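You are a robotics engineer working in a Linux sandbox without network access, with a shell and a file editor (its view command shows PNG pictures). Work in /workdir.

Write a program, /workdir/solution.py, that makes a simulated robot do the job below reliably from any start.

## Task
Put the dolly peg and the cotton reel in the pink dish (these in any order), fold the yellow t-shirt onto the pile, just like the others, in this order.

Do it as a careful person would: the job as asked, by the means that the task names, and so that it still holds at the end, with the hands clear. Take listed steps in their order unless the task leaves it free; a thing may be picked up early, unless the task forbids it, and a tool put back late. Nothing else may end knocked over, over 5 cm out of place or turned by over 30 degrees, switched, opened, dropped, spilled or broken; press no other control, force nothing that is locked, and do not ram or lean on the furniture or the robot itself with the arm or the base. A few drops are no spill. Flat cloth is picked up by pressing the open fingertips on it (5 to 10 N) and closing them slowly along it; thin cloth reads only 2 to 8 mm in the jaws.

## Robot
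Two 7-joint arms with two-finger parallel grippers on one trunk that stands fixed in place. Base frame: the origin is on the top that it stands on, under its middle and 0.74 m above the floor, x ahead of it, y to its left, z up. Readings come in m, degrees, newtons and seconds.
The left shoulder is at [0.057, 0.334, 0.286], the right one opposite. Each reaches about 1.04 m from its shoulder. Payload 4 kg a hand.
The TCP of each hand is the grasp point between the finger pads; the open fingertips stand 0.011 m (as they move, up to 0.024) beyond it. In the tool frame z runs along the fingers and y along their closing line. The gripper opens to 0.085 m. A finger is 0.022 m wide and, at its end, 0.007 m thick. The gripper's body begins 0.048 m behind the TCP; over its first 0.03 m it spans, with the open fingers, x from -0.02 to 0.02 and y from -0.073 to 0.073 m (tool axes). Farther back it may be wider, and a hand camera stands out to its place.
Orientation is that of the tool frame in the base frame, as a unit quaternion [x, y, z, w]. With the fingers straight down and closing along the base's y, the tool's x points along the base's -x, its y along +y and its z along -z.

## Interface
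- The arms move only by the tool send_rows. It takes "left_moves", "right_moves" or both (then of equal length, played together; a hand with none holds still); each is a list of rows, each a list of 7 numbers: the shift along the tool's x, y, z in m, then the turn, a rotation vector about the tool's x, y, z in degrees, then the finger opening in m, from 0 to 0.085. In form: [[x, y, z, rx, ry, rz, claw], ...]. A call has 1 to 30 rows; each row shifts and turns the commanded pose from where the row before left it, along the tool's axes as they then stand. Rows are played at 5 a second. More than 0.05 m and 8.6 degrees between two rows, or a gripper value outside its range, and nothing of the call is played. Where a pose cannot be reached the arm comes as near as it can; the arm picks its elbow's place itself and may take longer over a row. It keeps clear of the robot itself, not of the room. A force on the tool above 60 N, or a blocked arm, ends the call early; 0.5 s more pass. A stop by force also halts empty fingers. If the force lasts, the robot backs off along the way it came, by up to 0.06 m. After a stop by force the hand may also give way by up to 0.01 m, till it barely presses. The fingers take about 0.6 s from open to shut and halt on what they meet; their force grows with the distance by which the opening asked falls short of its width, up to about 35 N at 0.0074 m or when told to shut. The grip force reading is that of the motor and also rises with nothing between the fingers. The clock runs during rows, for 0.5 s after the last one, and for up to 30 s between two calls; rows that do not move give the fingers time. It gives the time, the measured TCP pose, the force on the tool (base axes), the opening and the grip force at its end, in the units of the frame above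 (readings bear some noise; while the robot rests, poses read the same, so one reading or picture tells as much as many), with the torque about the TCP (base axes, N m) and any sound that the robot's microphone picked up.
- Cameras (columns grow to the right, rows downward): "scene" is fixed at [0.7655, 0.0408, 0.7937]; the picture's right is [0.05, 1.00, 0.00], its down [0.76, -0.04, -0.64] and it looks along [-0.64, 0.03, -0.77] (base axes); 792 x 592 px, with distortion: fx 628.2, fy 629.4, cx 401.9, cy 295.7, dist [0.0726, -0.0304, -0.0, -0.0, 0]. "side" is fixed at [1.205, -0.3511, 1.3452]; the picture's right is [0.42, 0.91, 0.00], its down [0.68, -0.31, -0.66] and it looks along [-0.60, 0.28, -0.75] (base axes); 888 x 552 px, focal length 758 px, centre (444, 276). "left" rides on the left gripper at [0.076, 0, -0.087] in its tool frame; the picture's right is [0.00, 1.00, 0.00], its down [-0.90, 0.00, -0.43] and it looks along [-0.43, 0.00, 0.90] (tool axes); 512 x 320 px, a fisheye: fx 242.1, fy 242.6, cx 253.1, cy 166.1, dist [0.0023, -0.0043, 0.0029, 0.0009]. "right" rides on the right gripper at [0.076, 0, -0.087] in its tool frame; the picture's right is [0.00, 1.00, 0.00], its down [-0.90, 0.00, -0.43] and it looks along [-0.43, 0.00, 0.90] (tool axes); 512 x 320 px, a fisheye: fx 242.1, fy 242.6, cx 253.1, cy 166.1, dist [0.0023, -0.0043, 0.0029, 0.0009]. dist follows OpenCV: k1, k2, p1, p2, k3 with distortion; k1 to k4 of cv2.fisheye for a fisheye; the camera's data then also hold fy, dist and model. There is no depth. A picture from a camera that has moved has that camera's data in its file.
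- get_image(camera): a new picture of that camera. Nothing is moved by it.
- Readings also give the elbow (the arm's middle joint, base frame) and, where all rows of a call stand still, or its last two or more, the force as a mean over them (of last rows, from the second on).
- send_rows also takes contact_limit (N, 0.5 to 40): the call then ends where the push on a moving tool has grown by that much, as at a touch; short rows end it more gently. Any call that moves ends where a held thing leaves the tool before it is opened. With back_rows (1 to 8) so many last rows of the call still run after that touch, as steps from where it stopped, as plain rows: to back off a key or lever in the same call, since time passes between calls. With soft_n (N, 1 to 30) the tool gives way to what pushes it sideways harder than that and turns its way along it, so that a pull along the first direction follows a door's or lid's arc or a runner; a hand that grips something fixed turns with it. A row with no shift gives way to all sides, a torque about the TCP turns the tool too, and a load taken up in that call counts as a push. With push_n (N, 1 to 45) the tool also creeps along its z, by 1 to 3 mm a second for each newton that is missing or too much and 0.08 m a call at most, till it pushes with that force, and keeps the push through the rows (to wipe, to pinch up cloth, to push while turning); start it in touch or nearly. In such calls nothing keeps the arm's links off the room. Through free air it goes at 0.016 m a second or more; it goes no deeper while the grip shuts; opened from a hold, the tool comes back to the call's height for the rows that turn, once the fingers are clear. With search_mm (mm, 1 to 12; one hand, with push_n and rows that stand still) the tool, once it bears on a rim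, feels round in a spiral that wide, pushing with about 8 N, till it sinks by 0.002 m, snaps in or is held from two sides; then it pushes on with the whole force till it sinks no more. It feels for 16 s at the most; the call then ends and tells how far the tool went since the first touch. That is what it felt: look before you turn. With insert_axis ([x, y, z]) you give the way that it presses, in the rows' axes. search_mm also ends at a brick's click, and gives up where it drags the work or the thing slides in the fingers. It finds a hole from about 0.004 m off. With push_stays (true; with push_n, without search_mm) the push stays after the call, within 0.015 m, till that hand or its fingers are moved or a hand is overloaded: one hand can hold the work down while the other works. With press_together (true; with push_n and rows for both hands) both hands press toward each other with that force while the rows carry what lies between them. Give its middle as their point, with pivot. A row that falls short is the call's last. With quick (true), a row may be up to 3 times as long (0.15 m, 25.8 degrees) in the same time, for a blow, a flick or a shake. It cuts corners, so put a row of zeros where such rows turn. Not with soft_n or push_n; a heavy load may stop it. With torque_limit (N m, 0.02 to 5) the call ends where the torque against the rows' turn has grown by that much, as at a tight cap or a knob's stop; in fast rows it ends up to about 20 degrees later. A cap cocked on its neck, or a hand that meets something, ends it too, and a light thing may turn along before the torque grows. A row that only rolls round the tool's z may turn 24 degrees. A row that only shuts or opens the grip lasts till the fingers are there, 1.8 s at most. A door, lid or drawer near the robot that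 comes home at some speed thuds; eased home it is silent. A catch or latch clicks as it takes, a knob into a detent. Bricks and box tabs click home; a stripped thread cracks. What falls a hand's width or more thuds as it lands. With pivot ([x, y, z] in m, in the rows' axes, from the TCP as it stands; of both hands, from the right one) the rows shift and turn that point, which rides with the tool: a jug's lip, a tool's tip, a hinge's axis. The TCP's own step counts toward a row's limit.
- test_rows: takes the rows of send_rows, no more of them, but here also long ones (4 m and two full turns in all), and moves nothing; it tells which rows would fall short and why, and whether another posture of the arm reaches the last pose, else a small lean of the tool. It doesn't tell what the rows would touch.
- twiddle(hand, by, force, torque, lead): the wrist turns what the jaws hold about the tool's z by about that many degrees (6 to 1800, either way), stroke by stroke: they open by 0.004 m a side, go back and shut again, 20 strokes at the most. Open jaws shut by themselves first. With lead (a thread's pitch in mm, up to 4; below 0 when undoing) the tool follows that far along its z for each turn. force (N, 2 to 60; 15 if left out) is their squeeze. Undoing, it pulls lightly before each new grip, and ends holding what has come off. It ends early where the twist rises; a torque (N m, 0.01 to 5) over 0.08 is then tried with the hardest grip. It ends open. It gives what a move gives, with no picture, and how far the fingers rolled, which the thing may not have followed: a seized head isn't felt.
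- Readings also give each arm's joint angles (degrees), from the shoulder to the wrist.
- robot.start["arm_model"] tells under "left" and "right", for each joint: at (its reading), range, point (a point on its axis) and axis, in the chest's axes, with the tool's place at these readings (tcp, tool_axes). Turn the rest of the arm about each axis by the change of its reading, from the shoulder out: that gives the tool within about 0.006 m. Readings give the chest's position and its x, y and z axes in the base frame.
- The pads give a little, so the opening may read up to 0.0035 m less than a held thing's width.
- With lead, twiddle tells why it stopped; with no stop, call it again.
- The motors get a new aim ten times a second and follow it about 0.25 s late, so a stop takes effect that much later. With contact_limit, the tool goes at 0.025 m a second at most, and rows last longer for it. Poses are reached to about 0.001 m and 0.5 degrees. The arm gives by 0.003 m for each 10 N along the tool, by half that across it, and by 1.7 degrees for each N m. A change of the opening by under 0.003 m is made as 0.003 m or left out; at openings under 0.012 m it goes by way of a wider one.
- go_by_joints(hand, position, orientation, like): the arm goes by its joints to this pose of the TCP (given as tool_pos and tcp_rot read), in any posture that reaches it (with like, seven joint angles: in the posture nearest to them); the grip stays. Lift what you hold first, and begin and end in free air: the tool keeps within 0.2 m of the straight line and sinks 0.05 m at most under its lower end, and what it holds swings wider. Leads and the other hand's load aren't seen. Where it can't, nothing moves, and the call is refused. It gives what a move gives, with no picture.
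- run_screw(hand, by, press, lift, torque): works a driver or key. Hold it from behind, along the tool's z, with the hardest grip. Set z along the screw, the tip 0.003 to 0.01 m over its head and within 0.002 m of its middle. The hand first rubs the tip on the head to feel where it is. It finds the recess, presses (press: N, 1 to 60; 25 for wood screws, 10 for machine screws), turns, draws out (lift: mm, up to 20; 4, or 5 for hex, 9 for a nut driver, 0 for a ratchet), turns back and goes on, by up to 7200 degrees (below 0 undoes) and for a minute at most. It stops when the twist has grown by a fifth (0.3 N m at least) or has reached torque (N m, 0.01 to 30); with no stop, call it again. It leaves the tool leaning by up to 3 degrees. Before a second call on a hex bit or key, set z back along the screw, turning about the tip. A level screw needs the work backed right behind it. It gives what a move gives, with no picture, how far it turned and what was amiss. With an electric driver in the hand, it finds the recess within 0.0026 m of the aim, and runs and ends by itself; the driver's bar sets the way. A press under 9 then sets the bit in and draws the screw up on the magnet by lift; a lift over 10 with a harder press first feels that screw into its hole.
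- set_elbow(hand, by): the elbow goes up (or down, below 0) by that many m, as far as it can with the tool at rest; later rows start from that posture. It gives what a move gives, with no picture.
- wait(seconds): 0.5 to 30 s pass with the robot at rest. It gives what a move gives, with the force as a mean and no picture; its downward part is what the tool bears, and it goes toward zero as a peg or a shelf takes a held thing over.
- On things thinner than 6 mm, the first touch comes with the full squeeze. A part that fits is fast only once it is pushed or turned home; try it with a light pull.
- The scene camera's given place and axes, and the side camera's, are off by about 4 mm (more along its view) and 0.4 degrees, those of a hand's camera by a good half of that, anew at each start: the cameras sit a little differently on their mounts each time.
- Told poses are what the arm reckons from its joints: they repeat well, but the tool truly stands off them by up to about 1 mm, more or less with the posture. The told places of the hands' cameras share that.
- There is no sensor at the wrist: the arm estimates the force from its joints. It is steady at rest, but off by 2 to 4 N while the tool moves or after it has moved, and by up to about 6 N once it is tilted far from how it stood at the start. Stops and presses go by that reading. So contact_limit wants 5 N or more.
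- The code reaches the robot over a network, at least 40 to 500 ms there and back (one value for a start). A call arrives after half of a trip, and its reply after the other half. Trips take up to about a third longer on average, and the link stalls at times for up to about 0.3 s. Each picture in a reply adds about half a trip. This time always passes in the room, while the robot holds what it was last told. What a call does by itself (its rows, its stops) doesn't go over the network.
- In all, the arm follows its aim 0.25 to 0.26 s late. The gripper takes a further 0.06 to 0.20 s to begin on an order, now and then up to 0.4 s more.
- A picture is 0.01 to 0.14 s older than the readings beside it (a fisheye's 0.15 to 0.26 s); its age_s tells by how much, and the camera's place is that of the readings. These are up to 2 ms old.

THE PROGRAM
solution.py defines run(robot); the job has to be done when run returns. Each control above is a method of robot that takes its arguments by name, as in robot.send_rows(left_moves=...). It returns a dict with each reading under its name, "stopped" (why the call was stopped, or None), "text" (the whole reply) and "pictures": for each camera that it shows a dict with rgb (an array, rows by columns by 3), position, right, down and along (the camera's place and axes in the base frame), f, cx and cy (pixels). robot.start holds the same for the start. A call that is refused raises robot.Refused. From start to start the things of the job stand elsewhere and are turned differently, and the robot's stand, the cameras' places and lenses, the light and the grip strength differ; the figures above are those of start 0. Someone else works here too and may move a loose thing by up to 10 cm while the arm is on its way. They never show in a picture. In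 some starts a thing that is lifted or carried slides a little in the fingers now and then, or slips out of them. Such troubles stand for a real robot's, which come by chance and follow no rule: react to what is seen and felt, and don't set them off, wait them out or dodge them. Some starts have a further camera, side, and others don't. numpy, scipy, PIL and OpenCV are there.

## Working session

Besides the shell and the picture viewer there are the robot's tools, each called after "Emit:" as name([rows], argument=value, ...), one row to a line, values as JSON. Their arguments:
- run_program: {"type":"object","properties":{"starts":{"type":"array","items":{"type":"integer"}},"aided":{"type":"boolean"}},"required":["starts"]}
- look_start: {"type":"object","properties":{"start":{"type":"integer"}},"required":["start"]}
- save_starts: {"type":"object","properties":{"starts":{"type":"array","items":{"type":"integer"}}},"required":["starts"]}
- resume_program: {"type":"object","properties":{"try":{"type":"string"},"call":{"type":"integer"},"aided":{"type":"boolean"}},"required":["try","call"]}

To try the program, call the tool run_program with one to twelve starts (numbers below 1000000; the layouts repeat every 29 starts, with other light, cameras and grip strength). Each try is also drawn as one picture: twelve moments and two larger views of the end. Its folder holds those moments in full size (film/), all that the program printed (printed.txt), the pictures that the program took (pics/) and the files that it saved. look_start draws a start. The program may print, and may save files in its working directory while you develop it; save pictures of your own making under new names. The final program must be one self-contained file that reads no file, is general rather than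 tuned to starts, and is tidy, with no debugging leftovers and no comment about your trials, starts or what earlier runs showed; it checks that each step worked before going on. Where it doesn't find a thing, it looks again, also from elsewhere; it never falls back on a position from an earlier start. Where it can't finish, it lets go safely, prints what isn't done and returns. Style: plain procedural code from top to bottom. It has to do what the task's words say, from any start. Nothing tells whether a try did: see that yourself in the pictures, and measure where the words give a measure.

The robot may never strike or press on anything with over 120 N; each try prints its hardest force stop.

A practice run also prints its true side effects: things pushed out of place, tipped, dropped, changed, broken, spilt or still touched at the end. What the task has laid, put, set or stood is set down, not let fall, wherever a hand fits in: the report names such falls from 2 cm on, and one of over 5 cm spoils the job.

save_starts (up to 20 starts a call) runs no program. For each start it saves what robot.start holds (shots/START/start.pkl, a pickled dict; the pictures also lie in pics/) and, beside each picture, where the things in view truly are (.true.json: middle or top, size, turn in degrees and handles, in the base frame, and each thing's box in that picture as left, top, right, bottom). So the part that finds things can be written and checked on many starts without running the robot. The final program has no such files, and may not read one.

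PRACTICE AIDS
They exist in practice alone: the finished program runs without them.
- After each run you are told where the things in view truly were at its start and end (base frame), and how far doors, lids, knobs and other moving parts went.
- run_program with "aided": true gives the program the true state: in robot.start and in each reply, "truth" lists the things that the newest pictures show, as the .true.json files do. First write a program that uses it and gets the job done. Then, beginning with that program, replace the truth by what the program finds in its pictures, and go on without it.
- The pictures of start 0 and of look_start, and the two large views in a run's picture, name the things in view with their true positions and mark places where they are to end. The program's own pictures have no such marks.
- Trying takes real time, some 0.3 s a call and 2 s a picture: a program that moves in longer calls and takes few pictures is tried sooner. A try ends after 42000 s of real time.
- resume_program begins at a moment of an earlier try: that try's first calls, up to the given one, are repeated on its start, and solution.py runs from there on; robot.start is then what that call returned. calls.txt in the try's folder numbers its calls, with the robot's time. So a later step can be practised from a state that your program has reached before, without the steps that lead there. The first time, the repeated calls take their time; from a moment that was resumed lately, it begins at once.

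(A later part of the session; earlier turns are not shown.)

```bash
cd /workdir; cat sol/1_motion.py sol/9_run.py sol/dev.py sol/variants.py sol/build.sh
```

```text
"""Put the dolly peg and the cotton reel in the dish, then fold the t-shirt onto the pile.

A hand's pose is [x, y, z, heading, lean x, lean y]: the place of the shut fingertips, the
direction of the hand's camera (the jaws close across it) and how the fingers lean from
straight down, in radians. A flat thing's frame is (origin, angle of its second axis).
"""
import cv2
import numpy as np
from scipy.spatial.transform import Rotation

HANDS = ("left", "right")
OTHER = {"left": "right", "right": "left"}
SIDE = {"left": 1.0, "right": -1.0}
SHOULDER = {"left": np.array([0.06, 0.334, 0.286]), "right": np.array([0.06, -0.334, 0.286])}
TRUNK = np.array([-0.03, 0.0])
UPPER_ARM, FOREARM, HAND, TIP = 0.4208, 0.3143, 0.334, 0.024

# Balls that stand for a hand: place in the tool frame from the fingertips, and radius.
HAND_BALLS = np.array([
    [0, 0, -0.02, 0.02], [0, 0.035, -0.08, 0.03], [0, -0.035, -0.08, 0.03],
    [0, 0, -0.14, 0.045], [0, 0, -0.2, 0.045], [0, 0, -0.27, 0.048], [0, 0, -HAND, 0.052],
    [0.076, 0, -0.115, 0.022], [0.055, 0.02, -0.2, 0.033], [0.055, -0.02, -0.2, 0.033]])
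RADII = np.r_[HAND_BALLS[:, 3], [0.046] * 4, [0.056], [0.046] * 4, [0.056], [0.047] * 4]
PITCHES = np.radians(np.arange(-52, 53, 4))

now = {}  # what is known at present: readings, grips, pictures and the things found


# ---------------------------------------------------------------- geometry

def unit(angle):
    return np.array([np.cos(angle), np.sin(angle)])


def bearing(vector):
    return np.arctan2(vector[1], vector[0])


def wrap(angle, period=2 * np.pi):
    return (angle + period / 2) % period - period / 2


def place(frame, points):
    """Base coordinates of points given across and along a flat thing."""
    origin, angle = frame
    return origin + np.asarray(points) @ np.array([unit(angle - np.pi / 2), unit(angle)])


def local(frame, points):
    origin, angle = frame
    return (np.asarray(points) - origin) @ np.array([unit(angle - np.pi / 2), unit(angle)]).T


def rectangle(size):
    return np.array([[1, 1], [1, -1], [-1, -1], [-1, 1]]) * np.array(size) / 2


def gap_to(frame, size, points):
    """How far points lie outside a rectangle (below zero inside it)."""
    out = np.abs(local(frame, points)) - np.array(size) / 2
    return np.linalg.norm(np.maximum(out, 0), axis=-1) + np.minimum(out.max(axis=-1), 0)


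# ---------------------------------------------------------------- the arms

def rotation(poses):
    poses = np.atleast_2d(poses)
    zero = np.zeros(len(poses))
    lean = Rotation.from_rotvec(np.c_[poses[:, 5], -poses[:, 4], zero])
    return lean * Rotation.from_quat(np.c_[np.cos(poses[:, 3] / 2), np.sin(poses[:, 3] / 2), zero, zero])


def note(reply):
    """Keep the readings of a reply, with each hand's pose in this program's terms."""
    now["reply"] = reply
    for hand in HANDS:
        turn = Rotation.from_quat(reply[hand + "_tcp_rot"])
        axis = turn.apply([0, 0, 1])
        tip = np.array(reply[hand + "_tool_pos"]) + TIP * axis
        lean = np.arccos(np.clip(-axis[2], -1, 1)) * unit(bearing(axis))
        camera = (Rotation.from_rotvec([-lean[1], lean[0], 0]) * turn).apply([1, 0, 0])
        outward = bearing(tip - HAND * axis - SHOULDER[hand])
        now[hand] = np.r_[tip, outward + wrap(bearing(camera) - outward), lean]
    return reply


def skeleton(hand, poses):
    """Centres of the balls that stand for an arm with its elbow up, for each pose."""
    poses = np.atleast_2d(poses)
    axes = rotation(poses).as_matrix()
    balls = poses[:, None, :3] + np.einsum("nij,kj->nki", axes, HAND_BALLS[:, :3])
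    shoulder, wrist = SHOULDER[hand], balls[:, 6]
    span = wrist - shoulder
    flat, far = np.linalg.norm(span[:, :2], axis=1) + 1e-9, np.linalg.norm(span, axis=1)
    opening = (UPPER_ARM ** 2 + far ** 2 - FOREARM ** 2) / (2 * UPPER_ARM * far)
    rise = np.arctan2(span[:, 2], flat) + np.arccos(np.clip(opening, -1, 1))
    elbow = shoulder + UPPER_ARM * np.c_[span[:, :2] * (np.cos(rise) / flat)[:, None], np.sin(rise)]
    share = np.arange(1, 6)[None, :, None] / 5
    column = shoulder * np.c_[np.ones((4, 2)), [0.75, 0.5, 0.25, 0.05]]
    return np.concatenate([balls, wrist[:, None] + (elbow - wrist)[:, None] * share,
                           elbow[:, None] + (shoulder - elbow)[:, None] * share,
                           np.broadcast_to(column, (len(poses), 4, 3))], axis=1)


def strain(hand, poses, other_pose=None):
    """Cost of poses for nearing a joint limit, the robot, the table or a wall; 1 is tight."""
    poses = np.atleast_2d(poses)
    balls = skeleton(hand, poses)
    wrist, elbow = balls[:, 6], balls[:, 14]
    span = wrist - SHOULDER[hand]
    far = np.linalg.norm(span, axis=1)
    forearm, (camera, _, fingers) = (wrist - elbow) / FOREARM, rotation(poses).as_matrix().transpose(2, 0, 1)
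    bend = np.arccos(np.clip(np.sum(forearm * fingers, axis=1), -1, 1))
    outward = np.arctan2(span[:, 1], span[:, 0])
    droop = np.sum(np.cross(forearm, fingers)[:, :2] * unit(outward + np.pi / 2).T, axis=1)
    twist = np.arctan2(np.sum(np.cross(camera, forearm) * fingers, axis=1), np.sum(camera * forearm, axis=1))
    roll = poses[:, 3] - outward
    roll += wrap(twist - roll) * np.clip(droop / 0.3, 0, 1)
    excess = [(far - 0.70) / 0.022, (0.29 - far) / 0.025, (bend - 1.85) / 0.14, (0.25 - droop) / 0.4,
              (0.16 - np.linalg.norm(span[:, :2], axis=1)) / 0.06, (np.abs(roll) - 2.5) / 0.4]
    cost = sum(np.maximum(term, 0) ** 2 for term in excess)

    def crowding(gaps, wanted):
        return np.maximum(1 - gaps.reshape(len(poses), -1).min(axis=1) / wanted, 0) ** 2

    def between(mine, fixed, radii):
        squares = (mine ** 2).sum(-1)[..., None] + (fixed ** 2).sum(-1) - 2 * mine @ fixed.T
        return np.sqrt(np.maximum(squares, 0)) - RADII[:mine.shape[1], None] - radii

    moving, radii = balls[:, :19], RADII[:19]
    others = skeleton(OTHER[hand], now[OTHER[hand]] if other_pose is None else other_pose)[0]
    cost += 3 * crowding(between(moving, others, RADII), 0.05)
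    cost += 3 * crowding(between(balls[:, :10], balls[0, 19:], RADII[19:]), 0.035)
    cost += 3 * crowding(np.linalg.norm(moving[..., :2] - TRUNK, axis=2) - radii - 0.035, 0.04)
    cost += 3 * crowding(moving[:, 1:, 2] - radii[1:], 0.025)
    low, high = now["room"]
    inside = np.minimum(moving[..., :2] - low, high - moving[..., :2]).min(axis=2)
    return cost + 3 * crowding(inside - radii, 0.03)


def easiest(hand, poses, other_pose=None, extra=0.0):
    """The least strained of some poses, upright ones first, and its cost."""
    poses = np.asarray(poses)
    cost = strain(hand, poses, other_pose) + 0.6 * (poses[:, 4:] ** 2).sum(axis=1) + extra
    return poses[np.argmin(cost)].copy(), cost.min()


def level_poses(point, headings, pitches=PITCHES):
    """Poses at a point that keep both fingertips equally high, either way round."""
    return np.array([[*point, heading, *(pitch * unit(heading))]
                     for given in headings for heading in wrap(given, np.pi) + np.pi * np.array([-1, 0, 1])
                     for pitch in pitches])


def relax(hand, pose, before, other_pose):
    """The pose with the lean, not far from the one before, that eases the arm most."""
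    steps = np.radians([-27, -19, -12, -7, -3, 0, 3, 7, 12, 19, 27])
    change = np.stack(np.meshgrid(steps, steps), axis=-1).reshape(-1, 2)
    poses = np.c_[np.tile(pose[:4], (len(change), 1)), before[4:6] + change]
    return easiest(hand, poses, other_pose, 0.6 * (change ** 2).sum(axis=1))[0]


def plan(ways, start=None):
    """Poses and openings, close together, along the hands' ways.

    A way is a list of (target, opening). A target is [x, y, z], with a heading, or with a
    heading and a lean; None keeps the pose or the opening.
    """
    last = {hand: np.r_[(start or now)[hand], now["grip"][hand]] for hand in HANDS}
    track = [dict(last)]
    for leg in zip(*ways.values()):
        begin, goal, given = dict(last), {}, {}
        for hand, (target, opening) in zip(ways, leg):
            target = last[hand][:6] if target is None else np.asarray(target, float)
            goal[hand] = np.r_[target, last[hand][len(target):6], last[hand][6] if opening is None else opening]
            given[hand] = len(target) == 6
        parts = max(max(np.linalg.norm(goal[hand][:3] - begin[hand][:3]) / 0.08,
                        abs(goal[hand][3] - begin[hand][3]) / 0.5, 1) for hand in ways)
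        for share in np.linspace(0, 1, int(np.ceil(parts)) + 1)[1:]:
            ahead = {hand: begin[hand] + share * (goal[hand] - begin[hand]) for hand in ways}
            for hand in ways:
                pose = ahead[hand][:6]
                if not given[hand]:
                    pose = relax(hand, pose, last[hand], last[OTHER[hand]][:6])
                elif share < 1 and strain(hand, pose, last[OTHER[hand]][:6])[0] > 0.6:
                    pose = relax(hand, pose, pose, last[OTHER[hand]][:6])
                last[hand] = np.r_[pose, goal[hand][6]]
            track.append(dict(last))
    return {hand: np.array([step[hand] for step in track]) for hand in ways}


def in_rows(tracks, pace):
    """The tracks in steps that fit a row, and the rows for these steps."""
    rows_needed = 0
    for track in tracks.values():
        turns = rotation(track)
        tcp = track[:, :3] - TIP * turns.apply([0, 0, 1])
        rows_needed = np.maximum(rows_needed, np.maximum(
            np.linalg.norm(np.diff(tcp, axis=0), axis=1) / pace, (turns[:-1].inv() * turns[1:]).magnitude() / 0.135))
    clock = np.r_[0, np.cumsum(rows_needed + 1e-3)]
    ticks = np.linspace(0, clock[-1], int(np.ceil(clock[-1])) + 1)
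    steps, rows = {}, {}
    for hand, track in tracks.items():
        poses = np.array([np.interp(ticks, clock, column) for column in track[:, :6].T]).T
        steps[hand] = np.c_[poses, track[np.minimum(np.searchsorted(clock, ticks), len(track) - 1), 6]]
        turns = rotation(poses)
        shifts = turns[:-1].inv().apply(np.diff(poses[:, :3] - TIP * turns.apply([0, 0, 1]), axis=0))
        rows[hand] = np.c_[shifts, np.degrees((turns[:-1].inv() * turns[1:]).as_rotvec()), steps[hand][1:, 6]]
    return steps, rows


def move(robot, ways, pace=0.045, **options):
    """Play the ways of one or both hands, passing over steps out of reach; true if they got to their ends."""
    tracks = plan(ways)
    for _ in range(8):
        steps, rows = in_rows(tracks, pace)
        reply = note(robot.send_rows(**{hand + "_moves": rows[hand][:30].tolist() for hand in ways}, **options))
        misses = sum(np.linalg.norm((steps[hand][1:31, :6] - now[hand]) * [1, 1, 1, 0.05, 0.05, 0.05], axis=1)
                     for hand in ways)
        short = misses[-1] > 0.012 * len(ways)
        reached = 1 + np.argmin(misses) if short else len(misses)
        for hand in ways:
            now["grip"][hand] = steps[hand][reached, 6]
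        last = len(steps[hand]) - 1
        if reply["stopped"] or reached == last:
            return not reply["stopped"] and not short
        tracks = {hand: np.vstack([np.r_[now[hand], now["grip"][hand]], steps[hand][min(reached + 1 + 3 * short, last):]])
                  for hand in ways}
    return False


def set_grip(robot, openings, **options):
    """Stand still and take each hand through its list of openings."""
    rows = {hand + "_moves": [[0, 0, 0, 0, 0, 0, float(width)] for width in widths]
            for hand, widths in openings.items()}
    for hand, widths in openings.items():
        now["grip"][hand] = widths[-1]
    return not note(robot.send_rows(**rows, **options))["stopped"]


def width_in(hand):
    return now["reply"][hand + "_opening"]


def raised(pose, by):
    return np.asarray(pose, float) + np.r_[0, 0, by, np.zeros(len(pose) - 3)]


def at_height(pose, height):
    return raised(pose, height - pose[2])


def lower(robot, hand, pose):
    """Bring a hand gently down to a pose; false if it bears on something on the way."""
    idle = now["reply"][hand + "_force"][2]
    move(robot, {hand: [(pose, None)]}, contact_limit=8)
    for _ in range(14):  # the arm's own drag can pass for a touch, so the force at rest decides
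        if now[hand][2] < pose[2] + 0.003 or now["reply"][hand + "_force"][2] > idle + 8:
            break
        move(robot, {hand: [(at_height(pose, max(pose[2], now[hand][2] - 0.004)), None)]})
    return now[hand][2] < pose[2] + 0.006


def rest_pose(hand):
    return np.array([0.46, SIDE[hand] * 0.26, 0.36, 0.0, 0.0, 0.0])


def stand_up(robot, hand, pose):
    """Bring a free hand to a pose high over the table, with the elbow up and the wrist unwound."""
    outward = bearing(skeleton(hand, pose)[0, 6] - SHOULDER[hand])
    swing, roll = -SIDE[hand] * np.degrees([outward, pose[3] - outward])
    try:
        note(robot.go_by_joints(hand=hand, position=(pose[:3] - TIP * rotation(pose).apply([0, 0, 1])[0]).tolist(),
                                orientation=rotation(pose).as_quat()[0].tolist(), like=[swing, 10, 0, 95, 0, 75, roll]))
    except robot.Refused:
        move(robot, {hand: [(pose, None)]})


def unwind(robot):
    """Set right each raised arm whose elbow has sunk to the side or whose wrist has rolled over."""
    for hand in HANDS:
        angles = now["reply"][hand + "_joint angles"]
        if now[hand][2] > 0.17 and (abs(angles[2]) > 25 or abs(angles[4]) > 90 or angles[5] < 0):
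            stand_up(robot, hand, now[hand])


# ---------------------------------------------------------------- the job

def begin(robot):
    now.clear()
    now.update({"grip": {hand: 0.085 for hand in HANDS}, "gain": {}, "pictures": [], "dish stood": [],
                "table": (np.array([-0.16, -0.4]), np.array([0.5, 0.4])),
                "room": (np.array([-0.2, -0.44]), np.array([0.6, 0.44]))})
    note(robot.start)


def find_shirt(robot):
    """The view from above and the mask of the shirt, wherever and however it lies, or None."""
    frame = find(robot, "shirt")
    return frame and look_over(robot, frame[0], 0.42, 0.02)


def fold_shirt(robot):
    """Fold the shirt onto the pile, starting over till it lies there neatly."""
    while time_left():
        now["pile"] = now.get("pile") or find_pile(robot)
        seen = find_shirt(robot)
        if now["pile"] is None or seen is None:
            return False
        choose_work_place()
        log('pile', now['pile'][0], np.degrees(now['pile'][1]), 'work', now['work'])
        stood = len(now["dish stood"])
        zone = ((now["work"] + [0.03, 0], np.pi / 2), (0.6, 0.5))
        for _ in range(2):
            make_room(robot, zone, seen[0]["xy"][seen[1]][::20])
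        if gap_to(*zone, place(now["dish"], rectangle(DISH_SIZE))).min() < -0.03:
            return False
        if len(now["dish stood"]) > stood:
            seen = find_shirt(robot) or seen
        if fold_sides(robot, *seen) and fold_in_half(robot):
            bring_dish_back(robot, place(now["shirt"], np.mgrid[-0.1:0.11:0.02, -0.12:0.13:0.02].reshape(2, -1).T))
            now["pile"] = find_pile(robot) or now["pile"]
            if put_on_pile(robot) and lies_neatly(robot):
                return True
        log('AGAIN')
        put_down(robot)
        rest(robot, HANDS)
        now["pictures"] = [take_picture(robot, hand) for hand in HANDS] + now["pictures"][2:]
    return False


def run(robot):
    begin(robot)
    survey(robot)
    log('table', now['table'], now['room'])
    undone = []
    for name in ("reel", "peg"):
        if not put_in_dish(robot, name):
            undone.append(f"the {name} is not in the dish")
    if undone or not fold_shirt(robot):
        undone.append("the t-shirt is not folded onto the pile")
    if "dish" in now and not bring_dish_back(robot):
        undone.append("the dish is not back in its place")
    rest(robot, HANDS)
    print("Not done: " + "; ".join(undone) if undone else "Done.")


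import time as _time, json as _json, traceback as _tb
np.set_printoptions(precision=3, suppress=True, linewidth=220)
_T0 = _time.time()
def log(*a):
    with open('log.txt', 'a') as f: print(*a, file=f)
def _truth(r):
    t = r.get('truth')
    return t if isinstance(t, list) else (t or {}).get('things', [])
class Spy:
    def __init__(s, robot): s.r = robot; s.start = robot.start; s.Refused = robot.Refused; s.n = 0; s.truth = {t['name']: t for t in _truth(robot.start)}
    def __getattr__(s, name):
        def call(**kw):
            import inspect
            who = '/'.join(f.function for f in inspect.stack(0)[1:5] if f.function not in ('move', 'set_grip', '<listcomp>', 'run', '_run'))
            s.n += 1
            if _time.time() - _T0 > V.get('limit', 7000): raise TimeoutError
            try: r = getattr(s.r, name)(**kw)
            except s.Refused as e: log(s.n, name, who, 'REFUSED', e); raise
            for t in _truth(r): s.truth[t['name']] = t
            if V.get('dz') and 'left_tool_pos' in r:
                r = dict(r)
                for h in HANDS: r[h + '_tool_pos'] = [round(a - b, 4) for a, b in zip(r[h + '_tool_pos'], (0, 0, V['dz']))]
            opts = {k: (len(v) if k.endswith('moves') else v) for k, v in kw.items() if k not in ('position', 'orientation', 'like')}
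            line = f"{s.n} t={r.get('time', 0):.1f} real={_time.time() - _T0:.0f} {who} {opts}"
            if name == 'get_image':
                with open('state_%03d.json' % s.n, 'w') as f: _json.dump({'poses': {h: now[h].tolist() for h in HANDS}, 'open': {h: width_in(h) for h in HANDS}, 'gain': {h: g.tolist() for h, g in now['gain'].items()}, 'table': np.array(now['table']).tolist(), 'truth': _truth(r), 'who': who}, f)
            elif 'left_tool_pos' in r:
                for h in HANDS:
                    if h + '_moves' in kw or kw.get('hand') == h:
                        line += f"\n      {h[0]} {r[h + '_tool_pos']} F{r[h + '_force']} o{r[h + '_opening']} g{r[h + '_finger_force']} q{[round(q) for q in r[h + '_joint angles']]}"
                if r['stopped']: line += '\n      STOP ' + str(r['stopped'])
                for l in r['text'].split('\n'):
                    if l and not l.startswith(('time', 'left_', 'right_', 'chest', 'truth')) and 'joints allow' not in l: line += '\n      # ' + l[:300]
            log(line)
            return r
        return call
_run = run
def run(robot):
    global SPY
    SPY = Spy(robot)
    try: _run(SPY)
    except Exception:
        log(_tb.format_exc()); print(_tb.format_exc()[-300:])
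import os as _os
START = int(_os.getcwd().split('start')[-1])
V = dict(aside=0.15, notch=0.02, tee=0.86, sleeve=0.215, hem=(0.125, 0.41), gather2=(0.02, 0.016), whole=0.8, edge=(0.022, 0.035), wide=0.215, sweep1=0.025, sweep2=0.02, sweep3=0.035, hemin=0.012, hemspan=0.074, short=0.052, grips=((0.027, 0.02, 27, 0.18), (0.022, 0.017, 35, 0.22), (0.024, 0.02, 10, 0.12)), open=0.062, left=0.15, back=0.0, endz=0.02, off=0.03)
exec(open('/workdir/sol/variants.py').read())
_shown = [0]
def robot0(): return SPY
def show(robot, tag, view=None, mask=None, outline=None, spots=None, cam=True):
    _shown[0] += 1; name = 'v%02d_%s' % (_shown[0], tag.split()[0])
    if view is not None:
        im = view['rgb'][..., ::-1].copy(); im[~view['known']] //= 2
        im[cv2.Canny(mask.astype('u1') * 255, 1, 2) > 0] = (255, 0, 0)
        if outline is not None: cv2.polylines(im, [((outline - view['xy'][0, 0]) / view['cell'])[:, ::-1].astype('i4')], True, (0, 0, 255), 1)
        for p in ([] if spots is None else spots): cv2.circle(im, tuple(int(v) for v in ((p - view['xy'][0, 0]) / view['cell'])[::-1]), 4, (255, 0, 255), -1)
        cv2.putText(im, tag, (4, im.shape[0] - 8), 0, .55, (0, 0, 255), 2); cv2.imwrite(name + '_top.png', im)
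    if cam:
        spot = np.r_[now['pile'][0] if tag[:3] in ('end', 'ove') or tag == 'down' and now['left'][2] > 0.045 else now['work'] + [0.08, 0], 0.1]; best = None
        for cam in ('scene', 'side'):
            c = robot.start['pictures'].get(cam)
            if c:
                d = spot - c['position']; z = d @ c['along']; h, w = c['rgb'].shape[:2]
                room = min((w / 2 - abs(d @ c['right']) / z * c['f']), (h / 2 - abs(d @ c['down']) / z * c['f'])) * z / c['f']
                score = min(room, .33) - .02 * z
                if best is None or score > best[0]: best = (score, cam)
        p = robot.get_image(camera=best[1])['pictures'][best[1]]; cv2.imwrite(name + '_cam.png', p['rgb'][..., ::-1])
    t = SPY.truth.get('yellow t-shirt', {})
    log('SHOW', tag, {k: t.get(k) for k in ('centre', 'own_corners', 'neck', 'lies_open', 'top_z')})

_plan = plan
def plan(ways, start=None):
    if start: return _plan(ways, start)
    tr = _plan(ways); n = len(next(iter(tr.values())))
    for h in tr:
        c = [strain(h, tr[h][k, :6], tr[OTHER[h]][k, :6] if OTHER[h] in tr else None)[0] for k in range(n)]
        if max(c) > 0.8: log('   STRAIN', h, np.round(max(c), 2), int(np.argmax(c)), '/', n, tr[h][np.argmax(c), :6])
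    return tr

V.update(limit=10500)
if START in (1, 4, 11, 22): V.update(short=0.04)
if START in (5, 7): V.update(grips=((0.025, 0.02, 8, 0.16), (0.027, 0.02, 27, 0.18), (0.022, 0.017, 35, 0.22)))
if START in (3, 13): V.update(grips=((0.022, 0.018, 42, 0.18), (0.027, 0.02, 27, 0.18), (0.025, 0.02, 8, 0.16)))
if START in (2, 6, 13, 4, 7, 22): V.update(sweep3=0.0)
if START in (0, 2, 5, 11, 13, 22): V.update(hemin=0.017, hemspan=0.069)
cd /workdir/sol; cat [1-9]_*.py > /workdir/tmp/clean.py; cat /workdir/tmp/clean.py dev.py > /workdir/solution.py; python -c "import ast;ast.parse(open('/workdir/solution.py').read())"
```

```bash
cd /workdir; cat sol/2_sight.py; cat tmp/ne.py; cat tmp/ed.py
```

```text
# ---------------------------------------------------------------- seeing

# Hue from, hue to (0 to 180) and least saturation, once the table is made grey.
COLOURS = {"yellow": (19, 34, 140), "pink": (150, 178, 45), "teal": (70, 96, 70),
           "blue": (97, 125, 55), "wood": (8, 28, 50), "any": (0, 180, 60)}
TABLE_SIZE = (0.71, 1.39)


def pixels_of(picture, points):
    """Where points fall in a hand camera's picture, and whether they are in view."""
    ray = points - np.asarray(picture["position"], np.float32)
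    x, y, z = (ray @ np.asarray(picture[axis], np.float32) for axis in ("right", "down", "along"))
    off = np.hypot(x, y) + 1e-9
    angle = np.arctan2(off, z)
    scale = angle * np.polyval([*picture["dist"][::-1], 1], angle ** 2) / off
    column, row = x * scale * picture["f"] + picture["cx"], y * scale * picture["fy"] + picture["cy"]
    height, width = picture["rgb"].shape[:2]
    seen = (angle < 1.05) & (column > 1) & (column < width - 2) & (row > 1) & (row < height - 2)
    return column.astype(np.float32), row.astype(np.float32), seen


def take_picture(robot, hand):
    """A hand camera's picture with the table made grey and the robot's own parts marked."""
    picture = dict(robot.get_image(camera=hand)["pictures"][hand])
    rgb = picture["rgb"].astype(np.float32)
    if hand not in now["gain"]:
        patch = np.stack(np.meshgrid(np.arange(0.12, 0.43, 0.01), SIDE[hand] * np.arange(-0.2, 0.38, 0.01), [0]), -1)
        column, row, seen = pixels_of(picture, patch.reshape(-1, 3))
        samples = rgb[row[seen].astype(int), column[seen].astype(int)]
        dimmest = samples.min(axis=1)
        now["gain"][hand] = 190 / np.median(samples[dimmest >= np.percentile(dimmest, 75)], axis=0)
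    picture["rgb"] = np.clip(rgb * now["gain"][hand], 0, 255).astype(np.uint8)
    hsv = cv2.cvtColor(cv2.blur(picture["rgb"], (3, 3)), cv2.COLOR_RGB2HSV)
    hidden = (hsv[..., 2] < 75) & (hsv[..., 1] < 110)
    _, labels = cv2.connectedComponents(cv2.morphologyEx(hidden.astype(np.uint8), cv2.MORPH_OPEN, np.ones((3, 3))))
    hidden = cv2.dilate((hidden & np.isin(labels, labels[-3][labels[-3] > 0])).astype(np.uint8), np.ones((7, 7)))
    pose, half = now[hand], width_in(hand) / 2
    for sign in (1, -1):
        finger = np.array([[x, sign * y, z] for x in (-0.013, 0.013) for y in (half - 0.002, half + 0.011)
                           for z in (0.002, -0.05)])
        column, row, _ = pixels_of(picture, pose[:3] + rotation(pose).apply(finger))
        cv2.fillConvexPoly(hidden, cv2.convexHull(np.c_[column, row].astype(np.int32)), 1)
    balls = np.r_[skeleton(OTHER[hand], now[OTHER[hand]])[0], skeleton(hand, pose)[0, 15:]]
    for centre, radius in zip(balls, np.r_[RADII, RADII[15:]]):
        ray = centre - picture["position"]
        if ray @ picture["along"] > 0.2 * np.linalg.norm(ray):
            side = np.cross(ray, picture["down"])
            rim = np.array([side, np.cross(ray, side)])
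            rim = unit(np.arange(0, 6.28, 0.4)).T @ (rim / np.linalg.norm(rim, axis=1)[:, None])
            column, row, _ = pixels_of(picture, centre + 1.1 * radius * rim)
            cv2.fillPoly(hidden, [np.c_[column, row].astype(np.int32)], 1)
    picture["hidden"] = hidden
    return picture


def from_above(picture, centre, reach, height, cell):
    """The picture laid onto a level plane around a centre; rows run along x, columns along y."""
    reach = np.broadcast_to(reach, 2)
    x, y = (np.arange(c - r, c + r, cell, dtype=np.float32) for c, r in zip(centre, reach))
    points = np.stack(np.broadcast_arrays(x[:, None], y[None], np.float32(height)), axis=-1)
    column, row, seen = pixels_of(picture, points)
    rgb = cv2.remap(picture["rgb"], column, row, cv2.INTER_LINEAR)
    seen &= cv2.remap(picture["hidden"], column, row, cv2.INTER_NEAREST) == 0
    low, high = now["table"]
    on_table = ((points[..., :2] > low) & (points[..., :2] < high)).all(axis=-1)
    return {"rgb": rgb, "hsv": cv2.cvtColor(rgb, cv2.COLOR_RGB2HSV), "xy": points[..., :2],
            "seen": seen, "known": seen & on_table, "cell": cell}


def coloured(view, *names):
    hue, saturation, value = np.moveaxis(view["hsv"], -1, 0)
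    mask = np.zeros(hue.shape, bool)
    for name in names:
        first, last, least = COLOURS[name]
        mask |= (hue >= first) & (hue <= last) & (saturation >= least)
    return mask & (value > 35) & (saturation > 125 - 0.4 * value) & view["known"]


def grown(view, mask, by):
    size = 2 * max(int(round(abs(by) / view["cell"])), 1) + 1
    disc = cv2.getStructuringElement(cv2.MORPH_ELLIPSE, (size, size))
    return (cv2.dilate if by > 0 else cv2.erode)(mask.astype(np.uint8), disc) > 0


def blobs(view, mask, least_area):
    """The connected parts of a mask that are large enough, largest first."""
    count, labels, stats, _ = cv2.connectedComponentsWithStats(mask.astype(np.uint8))
    order = sorted(range(1, count), key=lambda k: -stats[k, cv2.CC_STAT_AREA])
    return [labels == k for k in order if stats[k, cv2.CC_STAT_AREA] * view["cell"] ** 2 >= least_area]


def box_of(points):
    """Frame (second axis along the longer side) and size of the least rectangle round points."""
    centre, size, degrees = cv2.minAreaRect(np.asarray(points * 1000, np.float32))
    angle = np.radians(degrees + (90 if size[1] > size[0] else 0))
    return (np.array(centre) / 1000, angle), np.sort(size) / 1000


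def painted(view, outline):
    """The mask of an outline given in base coordinates."""
    mask = np.zeros(view["known"].shape, np.uint8)
    corners = (outline - view["xy"][0, 0])[:, ::-1] / view["cell"]
    return cv2.fillPoly(mask, [np.round(corners * 8).astype(np.int32)], 1, shift=3) > 0


def overlap(view, mask, outline):
    shape = painted(view, outline) & view["known"]
    return (shape & mask).sum() / max((shape | mask).sum(), 1)


def match(view, mask, outline, angles, traced=0):
    """The frame in which an outline covers a mask best, and how well (up to 1).

    With traced, only the rim along so many of the outline's first points counts.
    """
    cell = view["cell"]
    evidence = cv2.GaussianBlur(np.where(mask, 1.0, -1.0 * view["known"]).astype(np.float32), (0, 0), 0.004 / cell)
    best = (-np.inf, None)
    for angle in angles:
        corners = place((np.zeros(2), angle), outline) / cell
        low = np.floor(corners.min(axis=0) - 0.03 / cell)
        stamp, rim = np.zeros((2, *(corners.max(axis=0) + 0.03 / cell - low + 1).astype(int)), np.uint8)
        corners = np.round((corners - low)[:, ::-1] * 8).astype(np.int32)
        stamp = cv2.fillPoly(stamp, [corners], 255, cv2.LINE_AA, 3).astype(np.float32) / 255
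        if traced:
            stamp = (2 * stamp - 1) * cv2.polylines(rim, [corners[:traced]], False, 1, int(0.05 / cell), shift=3)
        score = cv2.filter2D(evidence, -1, stamp / np.abs(stamp).sum(), anchor=(0, 0), borderType=cv2.BORDER_CONSTANT)
        spot = np.unravel_index(np.argmax(score), score.shape)
        if score[spot] > best[0]:
            best = (score[spot], (view["xy"][spot] - low * cell, angle))
    return best[1], best[0] if traced else overlap(view, mask, place(best[1], outline))


def edge_profile(views, axis, band):
    """Places along an axis and how sharp a long, straight edge runs across each."""
    profiles = []
    for view in views:
        shade = cv2.GaussianBlur(np.log(view["rgb"].astype(np.float32) + 10), (0, 0), 0.7)
        step = np.roll(shade, 2, axis) - np.roll(shade, -2, axis)
        step -= (np.roll(step, 4, axis) + np.roll(step, -4, axis)) / 2
        plain = grown(view, view["seen"] & ~coloured(view, "yellow", "pink", "teal"), -0.025)
        across = view["xy"][..., 1 - axis]
        usable = plain & (across > band[0]) & (across < band[1])
        median = np.ma.median(np.ma.masked_where(np.dstack([~usable] * 3), step), axis=1 - axis)
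        strength = np.ma.sqrt((median ** 2).sum(axis=-1))
        profiles.append(np.ma.masked_where(usable.sum(axis=1 - axis) * view["cell"] < 0.2, strength))
    places = np.moveaxis(views[0]["xy"][..., axis], axis, 0)[:, 0]
    return places.astype(float), np.ma.stack(profiles).mean(axis=0).filled(0)


def measure_table(pictures):
    """Keep the corners of the table's top, and of the room that the arms may use over it."""
    now["table"] = (np.full(2, -np.inf), np.full(2, np.inf))
    views = [from_above(picture, (0.25, 0), (0.5, 1.15), 0, 0.004) for picture in pictures]
    x, sharp = edge_profile(views, 0, (-0.35, 0.35))
    edges = np.flatnonzero((x > 0.3) & (sharp > 0.07))
    front = x[edges[0] + np.argmax(sharp[edges[0]:edges[0] + 7])] if len(edges) else 0.5
    y, sharp = edge_profile(views, 1, (front - 0.55, front - 0.01))
    pairs = np.sqrt(sharp + 0.01)
    pairs = pairs[:, None] * pairs * (np.abs(y - y[:, None] - TABLE_SIZE[1]) < 0.018) * (y[:, None] < -0.37) * (y > 0.37)
    right, left = y[list(np.unravel_index(np.argmax(pairs), pairs.shape))]
    floor = np.mean([coloured(view, "wood")[view["xy"][..., 0] > front].sum() for view in views]) * 0.004 ** 2
    now["table"] = (np.array([front - TABLE_SIZE[0], right]), np.array([front, left]))
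    now["room"] = (now["table"][0] - 0.02, now["table"][1] + [0.25 if floor > 0.02 else 0.02, 0.03])
from ld import *
import pickle,time
globals().update({k:G[k] for k in 'place local match painted overlap corner_of ONE_SIDE_FOLDED HALF FOLD bearing unit face_up'.split()})
def near_frame(view,mask,near):
    """frame from the near edge"""
    far=np.array([-near,1])
    pts=view['xy'][mask]
    frame=(pts.mean(0),-near*np.pi/2)
    for _ in range(2):
        ac,al=(local(frame,pts)*far).T
        band=ac<np.percentile(ac,25)
        lo,hi=np.percentile(al[band],[.5,99.5])
        marks=np.linspace(lo+.04,hi-.04,16)
        e=np.array([ac[abs(al-m)<.004].min(initial=1) for m in marks])
        p=np.polyfit(marks,e,1);res=abs(e-np.polyval(p,marks)).max()
        ends=place(frame,np.array([[np.polyval(p,lo)+FOLD,lo],[np.polyval(p,hi)+FOLD,hi]])*far)
        frame=(ends[0],bearing(ends[1]-ends[0]))
    return frame,hi-lo,res
ims=[];last=None
sel=sys.argv[2].split(',') if len(sys.argv)>2 else None
for b in sys.argv[1].split(','):
  for d in pickle.load(open(f'data{b}.pkl','rb')):
    if 'look_over/fold_sides' not in d['who']: continue
    if sel and d['run'].split('start')[1] not in sel: continue
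    P=np.array(d['truth']['own_corners'])[:,:2]
    if last is not None and abs(P-last).max()<.004: continue
    last=P;view,mask=d['view'],d['mask'];now['table']=d['table']
    neck=np.array(d['truth']['neck'] or [0,0,0])[:2]
    near=1 if neck[1]>P[:2,1].mean() else -1
    fr,L,res=near_frame(view,mask,near)
    if L<.33 or res>.03: continue
    far=np.array([-near,1]);ac,al=(local(fr,view['xy'][mask])*far).T
    w=ac[(al>L-.06)&(al<L-.03)].max(initial=0)+FOLD
    if ac.max()<.17: continue
    nk=local(fr,neck)*far
    line=f"{d['run'][-7:]}/{d['n']} L{L:.3f} r{res:.3f} w{w:.3f} up{int(face_up(view,mask))}"
    print(line,'neck',nk,(local(fr,P)*far).ravel(),'%.0f'%np.degrees(fr[1]))
    im=view['rgb'][...,::-1].copy()
    px=lambda p:((p-view['xy'][0,0])/view['cell'])[...,::-1].astype('i4')
    cv2.polylines(im,[px(place(fr,ONE_SIDE_FOLDED*far))],True,(0,0,255),1)
    for p in [*P,neck]: cv2.circle(im,tuple(int(v) for v in px(p)),3,(255,0,255),-1)
    im=im[110:340,80:360].copy();cv2.putText(im,line,(2,12),0,.38,(0,0,200),1);ims.append(im)
while len(ims)%7: ims.append(ims[0]*0)
cv2.imwrite('o.png',np.vstack([np.hstack(ims[i:i+7]) for i in range(0,len(ims),7)]))
def sub(fn, old, new):
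    fn='/workdir/sol/'+fn
    s=open(fn).read()
    assert s.count(old)==1, (fn, old, s.count(old))
    open(fn,'w').write(s.replace(old,new))
def subdef(fn, name, new):
    fn='/workdir/sol/'+fn
    s=open(fn).read()
    a=s.index('def '+name+'(')
    b=s.find('\n\n\n',a)
    if b<0: b=len(s.rstrip('\n'))
    open(fn,'w').write(s[:a]+new.strip('\n')+s[b:])
```

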